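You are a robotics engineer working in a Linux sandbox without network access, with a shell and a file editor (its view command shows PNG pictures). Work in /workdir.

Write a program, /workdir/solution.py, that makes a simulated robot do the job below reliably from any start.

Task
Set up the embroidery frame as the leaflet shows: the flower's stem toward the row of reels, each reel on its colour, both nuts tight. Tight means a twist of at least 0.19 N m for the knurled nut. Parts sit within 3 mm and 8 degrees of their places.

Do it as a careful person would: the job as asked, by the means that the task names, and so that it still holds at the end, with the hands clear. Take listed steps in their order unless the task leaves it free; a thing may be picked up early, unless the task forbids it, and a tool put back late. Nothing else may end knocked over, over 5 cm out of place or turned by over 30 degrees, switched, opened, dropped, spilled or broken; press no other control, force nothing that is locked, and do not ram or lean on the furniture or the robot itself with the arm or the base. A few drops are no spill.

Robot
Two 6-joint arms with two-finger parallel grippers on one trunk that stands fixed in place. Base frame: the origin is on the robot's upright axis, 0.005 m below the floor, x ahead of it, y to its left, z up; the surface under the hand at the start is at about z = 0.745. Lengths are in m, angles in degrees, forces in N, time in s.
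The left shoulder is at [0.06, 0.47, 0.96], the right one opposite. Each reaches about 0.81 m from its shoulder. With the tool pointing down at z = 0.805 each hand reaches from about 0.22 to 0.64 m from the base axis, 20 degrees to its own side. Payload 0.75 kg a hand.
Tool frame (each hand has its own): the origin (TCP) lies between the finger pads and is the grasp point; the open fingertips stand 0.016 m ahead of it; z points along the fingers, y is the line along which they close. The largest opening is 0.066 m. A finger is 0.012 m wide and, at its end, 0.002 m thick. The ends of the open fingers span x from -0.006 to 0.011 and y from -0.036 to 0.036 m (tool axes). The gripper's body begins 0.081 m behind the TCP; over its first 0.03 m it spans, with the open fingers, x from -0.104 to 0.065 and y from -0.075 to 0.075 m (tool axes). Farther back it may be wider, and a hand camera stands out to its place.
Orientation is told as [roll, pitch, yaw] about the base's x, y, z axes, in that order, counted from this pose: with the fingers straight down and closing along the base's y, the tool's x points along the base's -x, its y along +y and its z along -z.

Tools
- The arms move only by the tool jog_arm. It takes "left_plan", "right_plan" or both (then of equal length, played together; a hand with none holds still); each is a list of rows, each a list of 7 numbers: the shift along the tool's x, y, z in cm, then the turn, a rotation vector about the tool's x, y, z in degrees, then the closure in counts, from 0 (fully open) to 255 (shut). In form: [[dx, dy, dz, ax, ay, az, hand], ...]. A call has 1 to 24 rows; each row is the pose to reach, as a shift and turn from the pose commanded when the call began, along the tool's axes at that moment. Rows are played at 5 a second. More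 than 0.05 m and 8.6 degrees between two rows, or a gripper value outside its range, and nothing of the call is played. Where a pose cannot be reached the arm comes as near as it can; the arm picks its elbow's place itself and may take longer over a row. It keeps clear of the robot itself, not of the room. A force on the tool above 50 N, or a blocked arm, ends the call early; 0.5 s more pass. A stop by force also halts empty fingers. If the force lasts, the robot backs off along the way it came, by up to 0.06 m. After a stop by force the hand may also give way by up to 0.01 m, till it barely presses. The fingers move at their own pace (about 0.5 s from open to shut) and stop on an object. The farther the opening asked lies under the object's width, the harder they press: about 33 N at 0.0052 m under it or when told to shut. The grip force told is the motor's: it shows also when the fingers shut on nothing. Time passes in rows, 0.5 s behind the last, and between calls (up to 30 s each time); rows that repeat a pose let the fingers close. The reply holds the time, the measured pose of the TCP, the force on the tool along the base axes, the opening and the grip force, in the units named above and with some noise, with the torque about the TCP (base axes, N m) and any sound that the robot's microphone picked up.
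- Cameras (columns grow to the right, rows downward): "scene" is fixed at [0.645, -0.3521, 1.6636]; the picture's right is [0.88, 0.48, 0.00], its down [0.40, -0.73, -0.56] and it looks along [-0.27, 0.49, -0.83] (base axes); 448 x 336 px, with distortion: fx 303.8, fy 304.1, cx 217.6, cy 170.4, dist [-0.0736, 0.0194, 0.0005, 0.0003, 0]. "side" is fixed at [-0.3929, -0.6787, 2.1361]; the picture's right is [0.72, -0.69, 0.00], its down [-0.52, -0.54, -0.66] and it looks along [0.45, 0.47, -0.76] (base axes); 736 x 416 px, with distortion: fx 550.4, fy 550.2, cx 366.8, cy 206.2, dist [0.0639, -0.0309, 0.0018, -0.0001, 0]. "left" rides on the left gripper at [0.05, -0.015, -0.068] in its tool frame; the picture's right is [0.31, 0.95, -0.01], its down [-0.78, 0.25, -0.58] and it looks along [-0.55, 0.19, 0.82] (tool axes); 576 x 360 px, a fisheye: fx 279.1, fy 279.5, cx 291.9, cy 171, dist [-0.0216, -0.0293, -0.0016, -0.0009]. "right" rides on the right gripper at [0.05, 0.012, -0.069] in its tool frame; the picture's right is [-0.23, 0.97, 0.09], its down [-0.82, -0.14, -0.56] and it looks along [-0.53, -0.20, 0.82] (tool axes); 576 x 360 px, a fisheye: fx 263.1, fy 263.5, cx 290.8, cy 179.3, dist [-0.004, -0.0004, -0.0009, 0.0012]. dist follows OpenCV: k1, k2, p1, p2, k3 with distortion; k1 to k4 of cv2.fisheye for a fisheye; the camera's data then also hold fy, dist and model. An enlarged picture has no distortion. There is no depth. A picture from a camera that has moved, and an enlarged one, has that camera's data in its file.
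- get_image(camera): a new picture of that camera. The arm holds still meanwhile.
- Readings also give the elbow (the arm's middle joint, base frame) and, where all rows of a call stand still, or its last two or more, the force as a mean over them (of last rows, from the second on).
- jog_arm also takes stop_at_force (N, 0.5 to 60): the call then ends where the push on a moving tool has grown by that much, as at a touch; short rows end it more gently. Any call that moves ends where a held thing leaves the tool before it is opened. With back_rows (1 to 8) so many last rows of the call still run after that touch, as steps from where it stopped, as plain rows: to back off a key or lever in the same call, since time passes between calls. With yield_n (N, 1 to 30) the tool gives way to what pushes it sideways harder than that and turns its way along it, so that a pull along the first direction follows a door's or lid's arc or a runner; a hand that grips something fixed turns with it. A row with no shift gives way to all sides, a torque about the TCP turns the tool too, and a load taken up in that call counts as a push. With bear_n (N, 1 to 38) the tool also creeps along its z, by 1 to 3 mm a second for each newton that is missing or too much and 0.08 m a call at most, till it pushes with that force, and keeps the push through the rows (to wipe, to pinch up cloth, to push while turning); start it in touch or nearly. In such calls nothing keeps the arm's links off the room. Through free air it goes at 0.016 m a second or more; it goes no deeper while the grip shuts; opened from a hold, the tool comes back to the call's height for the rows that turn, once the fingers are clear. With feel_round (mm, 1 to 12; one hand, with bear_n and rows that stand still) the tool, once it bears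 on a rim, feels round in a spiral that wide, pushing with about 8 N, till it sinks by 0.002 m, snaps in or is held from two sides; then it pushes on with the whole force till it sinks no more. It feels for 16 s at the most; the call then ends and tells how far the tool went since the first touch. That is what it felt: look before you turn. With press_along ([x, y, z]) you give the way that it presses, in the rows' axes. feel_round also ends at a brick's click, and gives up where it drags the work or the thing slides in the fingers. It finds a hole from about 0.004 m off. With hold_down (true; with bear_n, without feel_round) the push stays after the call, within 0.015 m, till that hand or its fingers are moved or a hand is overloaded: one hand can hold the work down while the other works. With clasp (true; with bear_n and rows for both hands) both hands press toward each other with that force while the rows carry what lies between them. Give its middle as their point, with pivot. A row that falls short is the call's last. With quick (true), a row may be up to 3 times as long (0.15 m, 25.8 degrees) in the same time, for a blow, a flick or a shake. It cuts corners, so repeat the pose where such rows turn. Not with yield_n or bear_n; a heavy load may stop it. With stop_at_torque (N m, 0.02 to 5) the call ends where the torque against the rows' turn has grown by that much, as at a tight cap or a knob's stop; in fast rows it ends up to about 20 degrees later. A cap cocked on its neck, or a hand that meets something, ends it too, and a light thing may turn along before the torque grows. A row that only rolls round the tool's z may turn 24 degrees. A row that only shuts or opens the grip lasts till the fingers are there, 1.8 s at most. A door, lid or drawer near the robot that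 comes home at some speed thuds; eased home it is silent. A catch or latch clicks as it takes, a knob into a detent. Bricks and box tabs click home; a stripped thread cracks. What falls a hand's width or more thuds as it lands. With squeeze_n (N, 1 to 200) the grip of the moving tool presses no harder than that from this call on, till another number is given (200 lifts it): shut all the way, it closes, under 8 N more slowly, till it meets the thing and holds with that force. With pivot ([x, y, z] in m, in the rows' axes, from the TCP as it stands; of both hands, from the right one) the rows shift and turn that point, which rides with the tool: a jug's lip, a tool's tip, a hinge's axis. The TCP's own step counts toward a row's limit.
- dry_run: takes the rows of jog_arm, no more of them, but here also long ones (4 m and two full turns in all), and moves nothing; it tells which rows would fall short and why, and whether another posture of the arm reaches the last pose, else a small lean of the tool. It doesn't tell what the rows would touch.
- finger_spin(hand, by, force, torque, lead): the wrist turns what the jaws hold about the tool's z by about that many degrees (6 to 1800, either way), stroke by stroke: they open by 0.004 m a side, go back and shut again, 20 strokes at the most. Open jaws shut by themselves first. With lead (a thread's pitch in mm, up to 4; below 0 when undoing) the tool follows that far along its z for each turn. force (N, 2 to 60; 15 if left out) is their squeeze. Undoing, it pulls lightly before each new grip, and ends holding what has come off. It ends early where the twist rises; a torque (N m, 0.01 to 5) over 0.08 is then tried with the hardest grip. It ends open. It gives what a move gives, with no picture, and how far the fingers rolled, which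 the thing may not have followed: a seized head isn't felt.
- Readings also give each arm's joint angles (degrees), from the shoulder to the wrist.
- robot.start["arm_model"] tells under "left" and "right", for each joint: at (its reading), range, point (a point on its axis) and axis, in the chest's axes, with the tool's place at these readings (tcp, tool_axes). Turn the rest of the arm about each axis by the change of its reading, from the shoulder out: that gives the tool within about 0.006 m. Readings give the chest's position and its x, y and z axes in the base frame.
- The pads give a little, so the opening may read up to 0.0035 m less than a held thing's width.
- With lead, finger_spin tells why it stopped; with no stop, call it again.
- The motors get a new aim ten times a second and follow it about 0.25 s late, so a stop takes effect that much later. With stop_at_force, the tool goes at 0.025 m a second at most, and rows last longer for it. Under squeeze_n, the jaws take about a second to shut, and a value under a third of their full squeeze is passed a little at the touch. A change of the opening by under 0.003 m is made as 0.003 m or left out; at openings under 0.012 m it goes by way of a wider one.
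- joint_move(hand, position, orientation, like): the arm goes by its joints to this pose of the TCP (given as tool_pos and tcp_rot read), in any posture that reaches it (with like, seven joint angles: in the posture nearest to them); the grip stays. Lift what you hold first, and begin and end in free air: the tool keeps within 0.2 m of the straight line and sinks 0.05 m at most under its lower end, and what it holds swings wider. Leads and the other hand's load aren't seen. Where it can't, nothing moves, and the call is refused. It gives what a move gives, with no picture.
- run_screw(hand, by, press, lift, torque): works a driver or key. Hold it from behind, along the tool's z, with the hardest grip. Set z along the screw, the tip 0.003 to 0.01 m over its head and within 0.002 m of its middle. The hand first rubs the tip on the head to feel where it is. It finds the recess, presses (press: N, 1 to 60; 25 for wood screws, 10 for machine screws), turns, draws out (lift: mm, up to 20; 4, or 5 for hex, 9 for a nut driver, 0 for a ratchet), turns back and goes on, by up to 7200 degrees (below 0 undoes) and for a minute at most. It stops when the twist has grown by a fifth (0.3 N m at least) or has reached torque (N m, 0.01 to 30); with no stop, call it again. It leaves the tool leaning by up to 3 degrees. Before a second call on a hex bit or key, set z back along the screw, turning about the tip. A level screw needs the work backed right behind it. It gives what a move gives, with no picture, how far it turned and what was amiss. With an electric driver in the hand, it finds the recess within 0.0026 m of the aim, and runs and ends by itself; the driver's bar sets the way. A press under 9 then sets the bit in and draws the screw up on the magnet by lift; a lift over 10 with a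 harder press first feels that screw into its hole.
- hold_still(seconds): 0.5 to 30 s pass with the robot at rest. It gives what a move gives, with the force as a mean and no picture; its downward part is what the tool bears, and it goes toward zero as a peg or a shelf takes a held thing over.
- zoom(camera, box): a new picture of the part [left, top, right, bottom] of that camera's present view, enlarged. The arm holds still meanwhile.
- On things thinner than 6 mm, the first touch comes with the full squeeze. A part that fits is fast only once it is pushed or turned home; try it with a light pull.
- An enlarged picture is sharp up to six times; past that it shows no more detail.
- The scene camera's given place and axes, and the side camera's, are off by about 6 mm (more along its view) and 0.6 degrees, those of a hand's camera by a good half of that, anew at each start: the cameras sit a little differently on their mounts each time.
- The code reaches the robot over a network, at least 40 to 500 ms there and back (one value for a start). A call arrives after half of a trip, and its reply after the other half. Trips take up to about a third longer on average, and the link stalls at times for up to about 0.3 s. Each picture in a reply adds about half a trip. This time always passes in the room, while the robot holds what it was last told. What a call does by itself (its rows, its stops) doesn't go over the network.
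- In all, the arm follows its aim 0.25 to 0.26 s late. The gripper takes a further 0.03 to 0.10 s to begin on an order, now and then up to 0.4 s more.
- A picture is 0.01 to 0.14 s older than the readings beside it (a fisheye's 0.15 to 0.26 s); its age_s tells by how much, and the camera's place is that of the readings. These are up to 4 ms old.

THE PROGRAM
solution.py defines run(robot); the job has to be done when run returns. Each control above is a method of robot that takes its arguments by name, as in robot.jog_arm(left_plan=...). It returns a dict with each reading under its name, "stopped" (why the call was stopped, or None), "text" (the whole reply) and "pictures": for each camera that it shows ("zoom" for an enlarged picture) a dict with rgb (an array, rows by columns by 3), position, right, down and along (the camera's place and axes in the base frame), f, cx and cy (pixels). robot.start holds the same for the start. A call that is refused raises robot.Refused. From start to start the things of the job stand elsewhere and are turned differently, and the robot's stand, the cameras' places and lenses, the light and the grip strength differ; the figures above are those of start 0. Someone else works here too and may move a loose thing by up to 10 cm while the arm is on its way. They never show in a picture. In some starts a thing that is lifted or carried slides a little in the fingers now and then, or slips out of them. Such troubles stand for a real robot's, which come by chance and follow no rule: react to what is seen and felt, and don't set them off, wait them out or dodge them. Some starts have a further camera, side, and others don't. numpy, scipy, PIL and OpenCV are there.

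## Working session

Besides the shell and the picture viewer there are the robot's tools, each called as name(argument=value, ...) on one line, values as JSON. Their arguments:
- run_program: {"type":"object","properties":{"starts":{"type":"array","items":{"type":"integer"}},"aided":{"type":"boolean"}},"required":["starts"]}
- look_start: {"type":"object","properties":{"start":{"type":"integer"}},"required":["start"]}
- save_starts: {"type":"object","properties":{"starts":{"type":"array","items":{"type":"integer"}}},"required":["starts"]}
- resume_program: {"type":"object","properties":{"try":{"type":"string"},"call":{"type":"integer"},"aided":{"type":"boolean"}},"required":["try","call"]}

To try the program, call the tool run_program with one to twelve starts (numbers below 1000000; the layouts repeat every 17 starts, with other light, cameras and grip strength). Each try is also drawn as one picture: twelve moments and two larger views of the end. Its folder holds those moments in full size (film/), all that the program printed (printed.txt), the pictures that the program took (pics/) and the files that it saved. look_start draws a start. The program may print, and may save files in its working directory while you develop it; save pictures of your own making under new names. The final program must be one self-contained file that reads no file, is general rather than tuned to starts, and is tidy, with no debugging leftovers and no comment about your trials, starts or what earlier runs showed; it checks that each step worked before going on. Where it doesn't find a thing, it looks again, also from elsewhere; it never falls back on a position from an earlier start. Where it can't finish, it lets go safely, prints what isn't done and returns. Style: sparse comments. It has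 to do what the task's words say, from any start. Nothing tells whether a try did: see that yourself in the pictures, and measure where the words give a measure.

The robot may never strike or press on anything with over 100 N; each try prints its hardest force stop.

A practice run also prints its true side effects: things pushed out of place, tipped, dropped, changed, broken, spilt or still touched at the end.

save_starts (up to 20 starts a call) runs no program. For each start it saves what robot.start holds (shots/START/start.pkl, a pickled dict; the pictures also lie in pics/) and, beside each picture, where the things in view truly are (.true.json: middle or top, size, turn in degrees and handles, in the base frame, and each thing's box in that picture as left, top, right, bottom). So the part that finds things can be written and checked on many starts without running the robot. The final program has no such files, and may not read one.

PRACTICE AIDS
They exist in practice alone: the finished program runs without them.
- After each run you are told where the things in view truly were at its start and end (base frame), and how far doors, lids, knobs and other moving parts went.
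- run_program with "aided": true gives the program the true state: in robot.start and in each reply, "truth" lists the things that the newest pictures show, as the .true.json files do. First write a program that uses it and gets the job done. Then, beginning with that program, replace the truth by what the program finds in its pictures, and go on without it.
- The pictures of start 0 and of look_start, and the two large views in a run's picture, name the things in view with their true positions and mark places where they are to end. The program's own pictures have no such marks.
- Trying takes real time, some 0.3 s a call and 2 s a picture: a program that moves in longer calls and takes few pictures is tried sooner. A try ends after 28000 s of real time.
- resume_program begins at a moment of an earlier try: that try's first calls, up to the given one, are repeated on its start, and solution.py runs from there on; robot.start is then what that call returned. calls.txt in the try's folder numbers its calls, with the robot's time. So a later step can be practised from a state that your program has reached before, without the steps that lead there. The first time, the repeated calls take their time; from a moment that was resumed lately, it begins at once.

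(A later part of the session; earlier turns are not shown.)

```bash
cd /workdir && cat src/j_job.py
```

```text
# ---------------------------------------------------------------- the job

SNUG, TIGHT = .13, (.29, .25, .21, .21, .2, .19, .19)
THREADED = ('post', 'cradle', 'ring')
# The points of the wide parts that each have to sink for the part to be on.
PROBES = {'cradle': circle(.09, 2), 'ring': circle(.09, 2), 'hoop': circle(.05, 4)}

# A part's place on the base, and the height of the pin or rim over which it goes there, in mm.
Step = collections.namedtuple('Step', 'body at height mouth')


def weights(across, up, tilt, turn):
    return np.diag(1 / spread(across, up, tilt, turn))


def probes(body):
    return level(PROBES.get(body.kind, np.zeros((1, 2))), 0)


class Job(Scout):
    def __init__(self, robot):
        super().__init__(robot)
        self.tight = {}

    def align(self, arm, present, target, W, tries=5):
        """Corrects the arm until a pose that it carries is at the target, within the weights' reciprocals."""
        for k in range(tries):
            error = gap(present(), target)
            if norm(W @ error) < 1.2 + .15 * k:
                break
            arm.nudge(error, present()[:3, 3], W)
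        return norm(W @ gap(present(), target)) < 3

    def shake(self, body, amount):
        """Allows for a held part having moved between the pads."""
        pad = inverse(self.world.pose(body)) @ self.world.pose(body.parent) @ pose(PAD)
        self.world.loosen(body.slot, np.array([1.5 * MM, .5 * MM, 1.5 * MM, 2 * DEG, 3 * DEG, 1.5 * DEG]) * amount, pad)

    def watch(self, arm, body, loosen):
        """Whether the hand's camera finds a part at its estimated place, or near it."""
        shot = self.rig.picture(arm.hand)
        return body in self.study(shot) or Sight(self.world, shot).retrieve(body, loosen)

    def check_hold(self, arm, body, amount=1.):
        self.shake(body, amount)
        if arm.width < .003 or not self.watch(arm, body, lambda: self.shake(body, 3.5)):
            raise Trouble(f'the {body.kind} is not in the fingers as it should be')
        slide = self.world.x[body.slot]
        pad = apply(inverse(body.local), PAD)
        if norm(apply(twist(slide), pad) - pad) > .009 or norm(slide[3:5]) > 15 * DEG:
            raise Trouble(f'the {body.kind} has slid in the fingers')

    def clamp(self, arm, body, width):
        arm.grip(0)
        waist = .008 if body.kind == 'post' else 0
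        if not -.005 - waist < arm.width - width < .003:
            raise Trouble(f'the fingers closed to {arm.width / MM:.1f} mm on the {body.kind}')

    def pick(self, arm, body, carry):
        world = self.world
        relative = inverse(world.pose(body)) @ carry.source
        skin = apply(carry.source, np.vstack([solid.skin(.02) for solid in body.solids]) * world.scale)
        depth = skin[:, 2].max() - apply(carry.source @ carry.grasp.tool, PAD)[2] + .005

        def target():
            return world.pose(body) @ relative @ carry.grasp.tool

        def pad():
            return arm.tool @ pose(PAD)

        self.travel(arm, raised(target(), depth + .02))
        arm.grip(carry.grasp.width + .012)
        world.jolt(body, spread(1.5, 0, 0, 1))
        if not self.watch(arm, body, lambda: world.jolt(body, spread(5, 0, 0, 5))):
            raise Trouble(f'the {body.kind} is not where it was')
        if norm(gap(target(), carry.source @ carry.grasp.tool)[:3]) > .015:
            return False
        arm.line(raised(target(), depth + .004))
        self.align(arm, pad, raised(target(), depth + .004) @ pose(PAD), weights(1.8, 4, 2, 3))
        arm.line(raised(target(), .001), .005)
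        if not self.align(arm, pad, target() @ pose(PAD), weights(.9, .8, 2, 3), 7):
            raise Trouble(f'the fingers do not get round the {body.kind}')
        self.clamp(arm, body, carry.grasp.width)
        world.put(body, arm.hand, world.pose(body) @ relative, np.zeros(6))
        return True

    def move(self, arm, body, T):
        """The tool's pose that has a held part at T."""
        return T @ inverse(self.world.pose(body)) @ arm.tool

    def locate(self, arm, body, mouth):
        """Looks at a held part against the base, from further cameras if need be; tells whether it is in a mouth."""
        world = self.world
        world.jolt(world.base, spread(.8, 0, 0, .35))
        self.check_hold(arm, body, .5)
        point = world.pose(body)[:3, 3]
        for camera in [HANDS[arm.hand == 'left']] + self.rig.fixed:
            if (camera in world.anchored and world.doubt(body, world.base, point) > .25 * MM
                    and world.in_sight(self.rig.lenses[camera], body) > .25 and self.caught(body, mouth()).any()):
                world.observe(self.rig.close_up(camera, point, .13 if body.kind in WALLS else .07))
        return not self.caught(body, mouth()).any()

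    def caught(self, body, mouth):
        """How far the probes of a part that have not sunk into a mouth lie from their places; zero for the others."""
        miss = apply(self.world.pose(body), probes(body)) - apply(mouth, probes(body))
        return miss * (miss[:, 2] + norm(miss[:, :2]) > (.3 if body.kind == 'nut' else -1.5) * MM)[:, None]

    def thrust(self, arm, body, mouth, aside, accuracy):
        """Lines a part up over a mouth and lowers it by the shoulder alone, which is exact."""
        world = self.world
        arc = jacobian(arm.hand, arm.q, mouth()[:3, 3])[:, 1]
        arc /= arc[2]

        def hover():
            return pose(mouth()[:3, 3] + [*aside, 0] + arc[:3] * .0055, rot(arc[3:] * .0055) @ mouth()[:3, :3])

        W = weights(accuracy, 2.5, 1, {1: 2, 2: .7 * accuracy}.get(HOLDS[body.kind][1], 15))
        W[[0, 1, 3, 4, 5], 2] = -(W @ arc)[[0, 1, 3, 4, 5]]
        if abs(gap(world.pose(body), hover())[2]) > .003:
            arm.line(self.move(arm, body, hover()), .005)
        if self.locate(arm, body, mouth):
            return True
        self.align(arm, lambda: world.pose(body), hover(), W, 9)
        sink = gap(world.pose(body), raised(mouth(), -.0065))[2]
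        step = np.eye(6)[1] * sink / jacobian(arm.hand, arm.q, mouth()[:3, 3])[2, 1]
        arm.follow([arm.q + step * k / 5 for k in range(1, 6)], learn=False)
        return self.locate(arm, body, mouth)

    def coax(self, arm, body, mouth):
        """Slides a part that rests on the edge of a mouth toward its middle, pressing lightly."""
        T = self.world.pose(body)
        push, levers = -unit(self.caught(body, mouth()) * [1, 1, 0]), probes(body) @ T[:3, :3].T
        shift, turn = push.mean(0), np.cross(levers, push)[:, 2].sum() / ((levers ** 2).sum() + 1e-9)
        ways, depths = (np.interp(range(1, 19), (0, 10, 18), course) * MM for course in ((0, 3.5, 1), (.5, 2.5, 6)))
        arm.along([pose(shift * way - UP * depth) @ turned(arm.tool, T[:3, 3], turn * way)
                   for way, depth in zip(ways, depths)], learn=False)
        self.locate(arm, body, mouth)

    def enter(self, arm, body, goal, drop):
        """Starts a part on its pins or in its recess, and takes it past the shoulder below the rods' threads."""
        stages = [(drop, .4, iter(np.vstack([np.zeros((3, 2)), circle(1.5 * MM, 5)])))]
        if body.kind in THREADED:
            asides = np.vstack([np.zeros((3, 2)), circle(.5 * MM, 5), circle(.8 * MM, 4)])
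            stages.append((drop - THREAD * MM * self.world.scale, .28, iter(asides)))
        while left := [stage for stage in stages if self.caught(body, goal(stage[0])).any()]:
            height, accuracy, asides = left[0]
            aside, mouth = next(asides, None), functools.partial(goal, height)
            if aside is None:
                raise Trouble(f'the {body.kind} does not go on')
            if not self.thrust(arm, body, mouth, aside, accuracy):
                self.coax(arm, body, mouth)

    def release(self, arm, body, parent, T):
        world = self.world
        short = max(gap(T, world.pose(body))[2], 0) / MM
        arm.grip(arm.gape)
        world.put(body, parent, T, spread(1.5, 1 + short, 1, 2) if parent else spread(2, 0, 0, 2))
        arm.line(above(arm.hand, arm.tool, .05), .007 if parent else .0015)
        world.jolt(world.base, spread(1, 0, 0, .4) * bool(parent))
        if not self.watch(arm, body, lambda: world.jolt(body, spread(3, 6, 3, 4) if parent else spread(8, 0, 0, 8))):
            raise Trouble(f'the {body.kind} is not where it was put')

    def lower(self, arm, body, T):
        for _ in range(3):
            arm.line(self.move(arm, body, raised(T, -.001)), .004, learn=False)
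            if gap(T, self.world.pose(body))[2] < .002:
                break

    def turn(self, arm, nut, angle, step, torque, shift=np.zeros(3)):
        """Screws a held nut down by an angle, bearing on the base; tells whether the twist rose to the torque."""
        parts = np.linspace(0, 1, max(round(angle / step), 1) + 1)[1:]
        point = self.world.pose(nut)[:3, 3]
        sinks = PITCH * MM * angle / (2 * np.pi) * parts + np.minimum(np.arange(len(parts)) + 1, 3) * MM
        if lean(arm.tool) > 175.5 * DEG:
            path = arm.q + np.outer(parts * angle, np.eye(6)[5])
            path[:, 1] -= sinks / jacobian(arm.hand, arm.q, point)[2, 1]
            return arm.follow(path, learn=False, stop_at_torque=torque)
        return arm.along([pose(shift * part - UP * sink) @ turned(arm.tool, point, -angle * part)
                          for part, sink in zip(parts, sinks)], learn=False, stop_at_torque=torque)

    def tighten(self, step):
        """Runs a nut down in strokes until it is snug, then turns it on slowly until it is tight."""
        world, nut = self.world, step.body
        arm, first, notches = self.planner.stroke(self.arms.values(), nut, self.seat(step))
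        width, home, snug, stops = 2 * RADIUS['nut'] * MM * world.scale, self.seat(step), False, 0

        def start(notch=0):
            return pose(world.pose(nut)[:3, 3], rot_z(-notch * NOTCH)) @ first

        def look():
            world.jolt(world.base, spread(1.5, 0, 0, 3 if stops else .7))
            world.jolt(nut, spread(.25, .3 + notches / 50, .1, 0))
            if not self.watch(arm, nut, lambda: world.jolt(nut, spread(1, 3, 3, 0))):
                raise Trouble('the nut is not on its rod')

        self.travel(self.use(arm.hand), raised(start(notches // 2), .03))
        arm.grip(width + .014)
        look()
        arm.line(raised(start(notches // 2), .003), .005)
        for _ in range(12 + 600 // notches):
            done = round((heading(first @ inverse(arm.tool)) + 2 * NOTCH) % (2 * np.pi) / NOTCH) - 2
            arm.along([raised(start(k), .003) for k in range(done, 0, -1)] + [start()])
            look()
            if not self.align(arm, lambda: arm.tool @ pose(PAD), start() @ pose(PAD), weights(.9, 1, 1.2, 6)):
                continue
            self.clamp(arm, nut, width)
            if snug and self.sits(step):
                felt = bool(self.turn(arm, nut, min(notches * NOTCH, 24 * DEG), 1.5 * DEG, TIGHT[:stops][-1]))
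                if felt or stops >= len(TIGHT) or abs(gap(home, self.seat(step))[5]) > 17 * DEG:
                    self.tight[nut] = felt
                snug = False
            else:
                drift = np.clip(gap(world.pose(nut), home)[:3], -.003, .003) * [1, 1, 0]
                snug = self.turn(arm, nut, notches * NOTCH, NOTCH, SNUG + .05 * bool(snug), drift)
                stops = stops + 1 if snug else 0
            arm.grip(width + .014)
            if not arm.synchronous:
                arm.synchronise()
            if nut in self.tight:
                arm.line(above(arm.hand, arm.tool, .05), .007)
                return look()
        raise Trouble('the nut does not get tight')

    def seat(self, step):
        return self.world.pose(self.world.base) @ pose(np.array([*step.at, step.height]) * MM * self.world.scale)

    def sits(self, step):
        body = step.body
        if not body.known or body.missed or body.parent is not self.world.base:
            return False
        T = inverse(self.seat(step)) @ self.world.pose(body)
        period = 2 * np.pi / HOLDS[body.kind][1]
        return (norm(T[:2, 3]) < .003 and T[2, 3] < .0022 and lean(T) < 5 * DEG
                and (body.kind not in WALLS or lean(T) < 1.8 * DEG and abs(wrap(heading(T), period)) < 7.5 * DEG))

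    def done(self, step):
        return self.sits(step) and (step.body.kind != 'nut' or step.body in self.tight)

    def advance(self, step):
        """Does the next thing that a step needs."""
        world, body = self.world, step.body
        drop = (step.mouth - step.height) * MM * world.scale
        nearest = min(turns(self.seat(step), HOLDS[body.kind][1]), key=lambda T: norm(gap(T, world.pose(body))))
        miss = apply(world.pose(body), probes(body)) - apply(nearest, probes(body))
        started = body.kind in (*THREADED, 'nut') and (np.abs(miss) < [.003, .003, drop + MM]).all()
        if body.kind == 'nut' and started:
            return self.tighten(step)
        lift = drop - LEAD_IN * MM if body.kind == 'nut' else 0
        carry, direct = self.planner.carry(body, raised(self.seat(step), lift))
        parent = world.base if started or carry.goal[2, 3] > world.table + .01 else None
        seat, former = inverse(world.pose(parent)) @ (nearest if started else carry.goal), body.parent
        arm = self.use(carry.hand)

        def goal(height):
            return raised(world.pose(parent) @ seat, height)

        if not self.pick(arm, body, carry):
            return
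        source = world.pose(body)
        try:
            if not started:
                arm.line(above(arm.hand, arm.tool, .03), .006)
                self.check_hold(arm, body)
                self.travel(arm, self.move(arm, body, goal((drop - lift) * direct + .02)))
                self.check_hold(arm, body)
                if parent and parent.missed:
                    raise Trouble('the base is not where it was')
            if direct or started:
                self.enter(arm, body, goal, drop - lift)
        except Trouble:
            if arm.width > .003 and not started:
                self.travel(arm, self.move(arm, body, raised(source, .02)))
                self.lower(arm, body, source)
                self.release(arm, body, former, source)
            raise
        if direct and body.kind == 'nut':
            self.turn(arm, body, self.planner.sweep(arm, body, arm.tool, -1) * NOTCH, NOTCH, SNUG)
        else:
            self.lower(arm, body, goal(0))
        self.release(arm, body, parent, goal(0))

    def let_go(self):
        for arm in self.arms.values():
            body, arm.synchronous = self.load(arm), False
            if not arm.opening:
                arm.grip(arm.gape)
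            if body:
                T = self.world.pose(body)
                self.world.put(body, None, pose([*T[:2, 3], self.world.table], rot_z(heading(T))), spread(4, 0, 0, 5))
                body.missed = True

    def install(self, step):
        body, failures = step.body, 0
        for _ in range(18):
            try:
                self.search()
                if self.done(step):
                    return
                if not body.known:
                    raise Trouble(f'the {body.kind} is nowhere to be seen')
                self.advance(step)
            except Trouble:
                failures += 1 if body.known else 3
                if failures > 6:
                    raise
                self.let_go()
                body.missed = True
                if failures % 2 == 0 or not body.known:
                    self.orient()
        raise Trouble(f'the {body.kind} does not stay at its place')

    def inspect(self):
        """Looks the frame over; a part that lies open to view but shows in no picture counts as missed."""
        world = self.world
        unseen = {step.body for step in self.steps() if step.body.kind not in ('post', 'cradle')}
        world.jolt(*world.all('hoop'), spread(.7, 0, 0, 3))
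        for aspect, hand in itertools.product(self.ASPECTS, HANDS):
            if unseen:
                unseen -= set(self.view(hand, np.mean([world.pose(body)[:3, 3] for body in unseen], 0), *aspect))
        for body in unseen:
            body.missed = True

    def steps(self):
        world, middle, shelf = self.world, np.mean(RODS, 0), BOARD_TOP + HEIGHT['post']
        ears = shelf + HEIGHT['cradle']
        return [*(Step(*world.all(colour), at, BOARD_TOP, PEG_TOP) for colour, at in zip(world.pegs or FLOSS, PEGS)),
                Step(*world.all('cushion'), WELL, BOARD_TOP, WELL_TOP),
                *(Step(body, at, BOARD_TOP, ROD_TOP) for body, at in zip(world.all('post'), RODS)),
                Step(*world.all('cradle'), middle, shelf, ROD_TOP),
                Step(*world.all('hoop'), middle, shelf + LEDGE, shelf + RIM),
                Step(*world.all('ring'), middle, ears, ROD_TOP),
                *(Step(body, at, ears + HEIGHT['ring'], ROD_TOP) for body, at in zip(world.all('nut'), RODS))]

    def withdraw(self):
        self.let_go()
        for arm in self.arms.values():
            with contextlib.suppress(Trouble):
                self.park(arm)


def run(robot):
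    job = Job(robot)
    try:
        job.orient()
        for step in job.steps():
            job.install(step)
        job.inspect()
        for step in job.steps():
            job.install(step)
    except Trouble as trouble:
        print(f'Stopped: {trouble}.')
    job.withdraw()
    left = [step.body.kind + ' reel' * (step.body.kind in FLOSS) for step in job.steps() if not job.done(step)]
    left += ['the last twist of a nut' for felt in job.tight.values() if not felt]
    print('Not done: ' + ', '.join(left) + '.' if left else 'The frame is set up.')
```

```bash
cd /workdir && cat src/i_scout.py src/e_world.py
```

```text
# ---------------------------------------------------------------- looking about

class Scout:
    """Moves the cameras about and keeps the estimate of the table up to date."""
    SPOTS = ((.33, .3), (.56, .33), (.56, .08), (.28, .08), (.36, .52), (.68, .5))
    ASPECTS = ((.36, 0, 68), (.27, -40, 80), (.27, 40, 55), (.46, 0, 50))

    def __init__(self, robot):
        self.rig = Rig(robot)
        self.world, self.arms = self.rig.world, self.rig.arms
        self.planner, self.parked, self.given_up = Planner(self.world), set(), []

    def load(self, arm):
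        return next((body for body in self.world.bodies if body.known and body.parent == arm.hand), None)

    def cruising(self, arm, T):
        load = self.load(arm)
        hang = arm.tool[2, 3] - self.world.pose(load)[2, 3] if load else .016
        rise = max(self.world.table + CRUISE + hang - T[2, 3], 0)
        for _ in range(12):
            q = arm.solve(above(arm.hand, T, rise))
            if q[4] > 119 * DEG:
                T = pose(T[:3, 3], rot(-3 * DEG * chain(arm.hand, q)[1][4]) @ T[:3, :3])
        return above(arm.hand, T, rise)

    def travel(self, arm, T):
        """Goes up to carrying height, across, and down to a pose."""
        if norm(gap(arm.tool, self.cruising(arm, arm.tool))) > .01:
            arm.line(self.cruising(arm, arm.tool), .02)
        if not arm.synchronous:
            arm.synchronise()
        top = self.cruising(arm, T)
        self.parked.discard(arm.hand)
        arm.follow(self.planner.route(arm, top, self.load(arm)) + [arm.solve(P) for P in between(top, T, .016)])

    def park(self, arm):
        if arm.hand not in self.parked:
            self.travel(arm, beside_shoulder(arm.hand, 0, .27, 1.09, 18, 62))
            if arm.opening < OPEN:
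                arm.grip(OPEN)
            self.parked.add(arm.hand)

    def use(self, hand):
        self.park(self.arms[HANDS[hand == 'left']])
        return self.arms[hand]

    def study(self, shot, thorough=False):
        """Takes in a picture and looks in it for what is missing; tells which things are where they were."""
        world = self.world
        if shot.camera not in world.anchored:
            if shot.camera in HANDS:
                world.settle(shot, [shot.camera], 30)
            if not Sight(world, shot).anchor():
                return []
        scores = world.track(shot)
        shown, sight = matched(scores), Sight(world, shot)
        if shot.camera in HANDS:
            sight.chart()
        for body in world.bodies if shot.camera in HANDS else world.all('leaflet'):
            share, count = scores.get(body, (0, 0))
            if body in shown:
                body.missed = False
            elif share < .25 and count >= 18 and body.parent is None and world.in_sight(shot, body) > .5:
                body.missed |= norm(gap(world.eye(shot), world.pose(body))[:3]) < .55
            if body.known and not body.missed:
                continue
            ways = 2 + (body.kind == 'cushion') if thorough and body.kind in FALLEN else 1
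            if sight.anchor() if body is world.base else any(sight.find(body, tips) for tips in range(ways)):
                sight = Sight(world, shot)
        return shown

    def view(self, hand, point, distance, aside=0, steepness=80, thorough=False):
        T = self.planner.vantage(self.arms[hand], np.array(point), distance, aside, steepness)
        if T is None:
            return []
        arm = self.use(hand)
        self.travel(arm, T)
        if arm.opening < OPEN:
            arm.grip(OPEN)
        return self.study(self.rig.picture(hand), thorough)

    def calibrate(self, hand):
        """Learns an arm's errors from views of the base."""
        world, side, count = self.world, np.sign(SHOULDER[hand][1]), 0
        for y, distance, aside, steepness in ((.1, .48, 0, 72), (-.1, .4, 35, 55), (.25, .34, -30, 75),
                                              (0, .48, -15, 50), (.1, .44, 50, 70), (.2, .4, 15, 60),
                                              (-.15, .44, -45, 62)):
            point = world.pose(world.base)[:3, 3] if world.base.known else (.44, y * side, world.table)
            world.anchored.discard(hand)
            count += world.base in self.view(hand, point, distance, aside * side, steepness)
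            if count == 3:
                break
        if not count:
            raise Trouble(f'the {hand} camera does not find the base')
        world.anchored.add(hand)

    def trace(self, body):
        """Looks about a body's last place until a second view bears out where it is found."""
        world, former = self.world, self.world.pose(body)
        hands = sorted(HANDS, key=lambda hand: norm(former[:3, 3] - SHOULDER[hand]))
        for hand, aspect in itertools.product(hands, self.ASPECTS):
            point = np.append(world.pose(body)[:2, 3], world.table)
            if body in self.view(hand, point, *aspect, thorough=True):
                return
        if body.missed and body is not world.base:
            body.mirages.append(world.pose(body))
            body.parent = body.local = None

    def search(self):
        """Looks for the things that are not where they were: about their last places, then all over the table."""
        world = self.world
        for body in world.bodies:
            if body.known and body.missed:
                self.trace(body)
        for aside, steepness, distance in ((25, 62, .36), (-30, 75, .28), (0, 50, .42)):
            for (hand, side), (x, y) in itertools.product((('right', -1), ('left', 1)), self.SPOTS):
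                wanted = [body for body in world.bodies if not body.known and body not in self.given_up]
                if not wanted:
                    return
                thorough = aside <= 0 or any(body.mirages for body in wanted)
                self.view(hand, (x, y * side, world.table), distance, aside * side, steepness, thorough)
                for body in wanted:
                    if thorough and body.known:
                        self.trace(body)
        self.given_up = [body for body in world.bodies if not body.known]

    def survey(self):
        world = self.world
        for arm in self.arms.values():
            if arm.command is None:
                arm.synchronise()
        for arm in sorted(self.arms.values(), key=lambda arm: -arm.tool[2, 3]):
            self.park(arm)
        world.unlearn()
        self.given_up = []
        for hand, side in zip(HANDS, (1, -1)):
            self.overlook()
            self.calibrate(hand)
            for (x, y), aside in zip(self.SPOTS[:2], (-25, 20)):
                self.view(hand, (x, y * side + .07, world.table), .4, aside * side)
        self.overlook()
        self.search()

    def orient(self):
        for _ in range(2):
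            with contextlib.suppress(Trouble):
                return self.survey()
        self.survey()

    def overlook(self):
        for camera in self.rig.fixed:
            if camera not in self.world.anchored:
                self.study(self.rig.close_up(camera, (.54, .04, self.world.table + .03), .38))


# ---------------------------------------------------------------- the estimate of the scene

AREA, CELL = np.array([[.1, -.75], [.95, .8]]), .01
CELLS = lattice(*AREA, CELL)


def spread(across, up, tilt, turn):
    """Standard deviations of a pose, from mm and degrees."""
    return np.array([across * MM, across * MM, up * MM, tilt * DEG, tilt * DEG, turn * DEG])


def adjoint(T):
    A = np.zeros((6, 6))
    A[:3, :3] = A[3:, 3:] = T[:3, :3]
    A[:3, 3:] = np.cross(T[:3, 3], T[:3, :3].T).T
    return A


def gravity(hand, q):
    """Approximate torque of the arm's own weight on each joint."""
    points, axes, T = chain(hand, q)
    masses = ((.8, .3 * points[1] + .7 * points[2], 2), (.75, .38 * points[2] + .62 * points[3], 3),
              (1., points[3] + T[:3, 2] * .09, 6))
    lever = sum(mass * 9.8 * (centre - np.array(points)) * (np.arange(6) < joints)[:, None]
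                for mass, centre, joints in masses)
    axes = np.array(axes)
    return lever[:, 0] * axes[:, 1] - lever[:, 1] * axes[:, 0]


def matched(scores):
    return [item for item, (share, count) in scores.items() if share > .38 and count >= 8]


class Body:
    """A part. Its parent is None (the table), the name of a hand, or the base."""

    def __init__(self, kind, slot):
        self.kind, self.slot, self.solids = kind, slot, SHAPES[kind]
        self.parent, self.local, self.missed, self.mirages = None, None, False, []

    @property
    def known(self):
        return self.local is not None

    def looks(self, T):
        return FALLEN.get(self.kind, self.solids) if quarters(T) else self.solids


class World:
    WOBBLE = spread(.35, .35, .08, .08)

    def __init__(self):
        self.x, self.P, self.random = np.zeros(0), np.zeros((0, 0)), np.random.default_rng(0)
        self.common = self._allot([.06, .012])
        self.cameras = {name: self._allot(spread(5, 10, .6, .6)) for name in ('scene', 'side')}
        self.cameras.update({hand: self._allot(spread(2.5, 5, .4, .4)) for hand in HANDS})
        self.stand = {hand: self._allot(spread(5, 3, .15, .05)) for hand in HANDS}
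        self.offset = {hand: self._allot(np.array([1.5, 1, 1, 2.5, 2.5, 2.5]) * DEG) for hand in HANDS}
        self.flex = {hand: self._allot(np.array([0, .04, .08, .5, .5, 0]) * DEG) for hand in HANDS}
        self.wobble = {hand: self._allot(self.WOBBLE) for hand in HANDS}
        self.pads = {(hand, side): self._allot(spread(.35, .4, .3, .3)) for hand in HANDS for side in FINGERS}
        self.first_doubt = self.P.copy()
        kinds = ['base', 'leaflet', 'cradle', 'ring', 'hoop', 'cushion', *FLOSS, 'post', 'post', 'nut', 'nut']
        self.bodies = [Body(kind, self._allot(np.zeros(6))) for kind in kinds]
        self.base = self.bodies[0]
        self.read, self.joints, self.width, self.mount, self.gain = {}, {}, {}, {}, {}
        self.pegs, self.anchored, self.mat = (), set(), np.zeros(CELLS.shape[:2], bool)

    @contextlib.contextmanager
    def trial(self):
        """Undoes the changes made within it, unless the function that it gives is called."""
        x, P, kept = self.x.copy(), self.P.copy(), []
        places = [(body.parent, body.local, body.missed) for body in self.bodies]
        yield lambda: kept.append(True) or True
        if not kept:
            self.x, self.P = x, P
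            for body, place in zip(self.bodies, places):
                body.parent, body.local, body.missed = place

    def _allot(self, sigmas):
        slot = slice(len(self.x), len(self.x) + len(sigmas))
        self.x, self.P = np.pad(self.x, (0, len(sigmas))), np.pad(self.P, (0, len(sigmas)))
        self.loosen(slot, sigmas)
        return slot

    def loosen(self, slot, sigmas, frame=None):
        root = np.diag(sigmas) if frame is None else adjoint(frame) * sigmas
        self.P[slot, slot] += root @ root.T

    def forget(self, slot, sigmas, kept=0.):
        self.x[slot] *= kept
        self.P[slot] *= kept
        self.P[:, slot] *= kept
        self.loosen(slot, np.multiply(sigmas, np.sqrt(1 - kept * kept)))

    @property
    def scale(self):
        return 1 + self.x[0]

    @property
    def table(self):
        return .743 + self.x[1]

    def size(self, body):
        return 1. if body.kind == 'leaflet' else self.scale

    def all(self, kind):
        return [body for body in self.bodies if body.kind == kind]

    def moved(self, hand, read, joints, width):
        if hand in self.read:
            self.forget(self.wobble[hand], self.WOBBLE, .95 * np.exp(-norm(joints - self.joints[hand]) / .5))
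        self.read[hand], self.joints[hand], self.width[hand] = read, joints, width

    def footing(self, hand):
        return pose(SHOULDER[hand]) @ twist(self.x[self.stand[hand]]) @ pose(-SHOULDER[hand])

    def bend(self, hand, q):
        """By how much the joints' true angles exceed their readings."""
        return self.x[self.offset[hand]] + self.x[self.flex[hand]] * gravity(hand, q)

    def tool_at(self, hand, q):
        return self.footing(hand) @ forward(hand, q + self.bend(hand, q))

    def _linked(self, T, J, local, slot):
        T = T @ local @ twist(self.x[slot])
        J = J.copy()
        J[:, slot] = adjoint(T)
        return T, J

    def _frame(self, item):
        """The pose of the table (None), a hand or a body, and its derivative by the state."""
        if isinstance(item, Body):
            local = item.local
            if isinstance(item.parent, Body):
                local = pose(local[:3, 3] * self.scale, local[:3, :3])
            T, J = self._frame(item.parent)
            if isinstance(item.parent, Body):
                J[:3, 0] += T[:3, :3] @ item.local[:3, 3]
            return self._linked(T, J, local, item.slot)
        J = np.zeros((6, len(self.x)))
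        if item is None:
            J[2, 1] = 1
            return pose(UP * self.table), J
        q = self.joints[item]
        points, axes, _ = chain(item, q)
        J[:, self.offset[item]] = np.c_[np.cross(points, axes), axes].T
        J[:, self.flex[item]] = J[:, self.offset[item]] * gravity(item, q)
        J[:, self.stand[item]] = adjoint(pose(SHOULDER[item]))
        return self._linked(self.tool_at(item, q), J, inverse(forward(item, q)) @ self.read[item], self.wobble[item])

    def pose(self, item):
        return self._frame(item)[0]

    def _eye(self, shot):
        slot = self.cameras[shot.camera]
        if shot.camera in HANDS:
            return self._linked(*self._frame(shot.camera), self.mount[shot.camera], slot)
        return self._linked(np.eye(4), np.zeros((6, len(self.x))), shot.told, slot)

    def eye(self, shot):
        return self._eye(shot)[0]

    def put(self, body, parent, T, sigmas):
        local = inverse(self.pose(parent)) @ T
        if isinstance(parent, Body):
            local[:3, 3] /= self.scale
        body.parent, body.local, body.missed = parent, local, False
        self.forget(body.slot, np.zeros(6))
        self.jolt(body, sigmas)

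    def jolt(self, body, sigmas):
        """Allows for a body having moved, along the table's axes."""
        self.loosen(body.slot, sigmas, pose(R=self.pose(body)[:3, :3].T))

    def unlearn(self):
        """Doubts all that was learnt, except for what is on the base."""
        count = len(self.first_doubt)
        self.P[:count] = self.P[:, :count] = 0
        self.P[:count, :count] = self.first_doubt
        for slot in self.pads.values():
            self.x[slot] = 0
        self.anchored, self.base.missed = set(), True
        for body in self.bodies[1:]:
            body.mirages = []
            if body.parent is not self.base:
                body.parent = body.local = None

    def doubt(self, a, b, point):
        """The largest standard deviation of a's level position against b, at a point."""
        J = self._frame(a)[1] - self._frame(b)[1]
        J = (J[:3] + np.cross(J[3:].T, point).T)[:2]
        return np.sqrt(np.linalg.eigvalsh(J @ self.P @ J.T)[-1])

    def scene(self, shot):
        """The things that a picture may show, their models in its frame, and their derivatives."""
        eye, J_eye = self._eye(shot)
        frames = [(body, self._frame(body)) for body in self.bodies if body.known]
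        frames = [(body, body.looks(T), self.size(body), (T, J)) for body, (T, J) in frames]
        for hand in HANDS:
            T, J = self._frame(hand)
            frames += [(hand, solids, 1., self._linked(T, J, pose([0, side * self.width[hand] / 2, 0]),
                                                       self.pads[hand, side])) for side, solids in FINGERS.items()]
            frames += [(None, solids, 1., (link, J)) for solids, link in self.links(hand, T, hand != shot.camera)]
        frames.append((None, PLATFORM, 1., (np.eye(4), J_eye)))
        back = inverse(eye)
        A = adjoint(back)
        return ([item for item, *_ in frames], [(solids, back @ T, scale) for _, solids, scale, (T, _) in frames],
                [A @ (J - J_eye) for *_, (_, J) in frames])

    def in_sight(self, shot, body):
        """The share of a body that a camera can see."""
        items, placed, _ = self.scene(shot)
        _, T, scale = placed[items.index(body)]
        P = apply(T, np.vstack([solid.skin(.01) for solid in body.solids]) * scale * .97)
        return np.mean(shot.shows(P, 10) & (cast(placed, unit(P))[2] == items.index(body)))

    def links(self, hand, tool, with_hand=True):
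        q = self.joints[hand]
        points = chain(hand, q)[0]
        return [(LINKS[0], pose(points[1], rot_z(q[0]) @ rot_y(q[1]))),
                (LINKS[1], pose(points[2], rot_z(q[0]) @ rot_y(q[1] + q[2])))] + [(LINKS[2], tool)] * with_hand

    def _rows(self, shot, edges, items, placed, jacobians):
        H = np.zeros((len(edges.owner), len(self.x)))
        for i in set(edges.owner):
            k = edges.owner == i
            _, T, scale = placed[i]
            P = apply(T, edges.points[k] * scale)
            shifts = (shot.project(P[:, None] + np.eye(3) * 1e-5) - edges.pixels[k][:, None]) / 1e-5
            g = np.einsum('nij,nj->ni', shifts, edges.normals[k])
            H[k] = np.c_[g, np.cross(P, g)] @ jacobians[i]
            if isinstance(items[i], Body) and items[i].kind != 'leaflet':
                H[k, 0] += (g * (P - T[:3, 3])).sum(1) / scale
        return H

    def shifted(self, shot, shift):
        """The state in which a camera sees the scene as if that were moved by shift."""
        x, eye, slot = self.x.copy(), self.eye(shot), self.cameras[shot.camera]
        T = twist(x[slot]) @ inverse(shift @ eye) @ eye
        x[slot] = np.r_[T[:3, 3], rotvec(T[:3, :3])]
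        return x

    def fit(self, shot, chosen, limit=45, start=None):
        """Moves the state to fit the chosen things' edges; tells (share matched, points) for each.

        Edges are sought up to limit pixels from where they are in the starting state.
        """
        prior, shrink = self.x, 1.
        self.x = prior if start is None else start
        while True:
            items, placed, jacobians = self.scene(shot)
            edges = Edges(shot, placed, [i for i, item in enumerate(items) if item in chosen])
            if len(edges.owner) < 6:
                self.x = prior
                return {}
            H = self._rows(shot, edges, items, placed, jacobians)
            grain = np.hypot(.7, .15 * MM * shot.focal[0] / edges.range)
            slack = np.minimum(3 * np.sqrt(np.maximum((H @ self.P * H).sum(1), 0)), limit) * shrink
            offsets, strength = edges.search(shot, 3.5 * grain + slack)
            offsets = offsets + (H @ (self.x - prior))[:, None]
            crowd = 1 + np.bincount(edges.owner)[edges.owner] / 40
            rows = np.arange(len(H))
            for part in (.5, .35, .25, .15, .1):
                sigma = np.maximum(grain, part * slack)
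                miss = (offsets - (H @ (self.x - prior))[:, None]) / sigma[:, None]
                weights = strength / (1 + miss ** 2) ** 2
                best = weights.argmax(1)
                match = weights[rows, best]
                weighted = H.T * (match / sigma ** 2 / crowd)
                A = np.eye(len(prior)) + self.P @ (weighted @ H)
                self.x = prior + np.linalg.solve(A, self.P @ (weighted @ offsets[rows, best]))
            if shrink < 1 and (slack < 4 * grain).all():
                break
            shrink *= .5
        self.P = np.linalg.solve(A, self.P)
        self.P = (self.P + self.P.T) / 2
        match = match / np.clip(strength[rows, best] + edges.stark, .5, 1)
        lit = shot.sample(edges.pixels[None]).mean(-1)[0] > 48
        owner = np.where((match > .3) | lit | edges.stark, np.take([items.index(i) for i in items], edges.owner), -1)
        scores = {}
        for i in set(owner) - {-1}:
            k = owner == i
            share = match[k].mean()
            if isinstance(items[i], Body):
                # The few edges that tell how a round thing is turned have to match as well.
                telling = np.abs(H[k, items[i].slot.stop - 1]) * edges.range[k] / shot.focal[0] > .006
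                share = min(share, match[k][telling].mean() + .15) if telling.sum() > 3 else share
            scores[items[i]] = share, k.sum()
        return scores

    def settle(self, shot, chosen, tries, enough=1., limit=45):
        """The best of several fits, begun as far apart as the state is in doubt."""
        x, P, results = self.x, self.P, []
        root = np.linalg.cholesky(P + np.eye(len(x)) * 1e-12)
        for k in range(tries):
            self.x, self.P = x, P
            start = (max(results)[3] if k > 5 and k % 2 else x) + root @ self.random.normal(size=len(x))
            scores = self.fit(shot, chosen, min(limit, 14), start) if k else self.fit(shot, chosen, limit)
            shares, counts = np.reshape(list(scores.values()), (-1, 2)).T
            results.append(((shares - .25) @ counts, -k, scores, self.x, self.P))
            if shares @ counts >= enough * counts.sum():
                break
        _, _, scores, self.x, self.P = max(results)
        return scores

    def observe(self, shot):
        """Takes in a picture, leaving out the things that it does not show where they should be."""
        chosen = [body for body in self.bodies if body.known and body.kind != 'leaflet']
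        chosen += [shot.camera] if shot.camera in HANDS else []
        x, P = self.x, self.P
        scores = self.settle(shot, chosen, 5, .58)
        good = matched(scores)
        if len(good) < len(scores):
            start, self.x, self.P = self.x, x, P
            if good:
                scores.update(self.fit(shot, good, 5, start))
        return scores

    def track(self, shot):
        """Takes in a picture, following the base if that has been pushed along."""
        scores = self.observe(shot)
        share, count = scores.get(self.base, (0, 0))
        if share < .2 and count > 30:
            with self.trial() as keep:
                self.jolt(self.base, spread(6, 0, 0, 3))
                wider = self.observe(shot)
                if wider.get(self.base, (0, 0))[0] > .45:
                    keep()
                    return wider
        return scores
```

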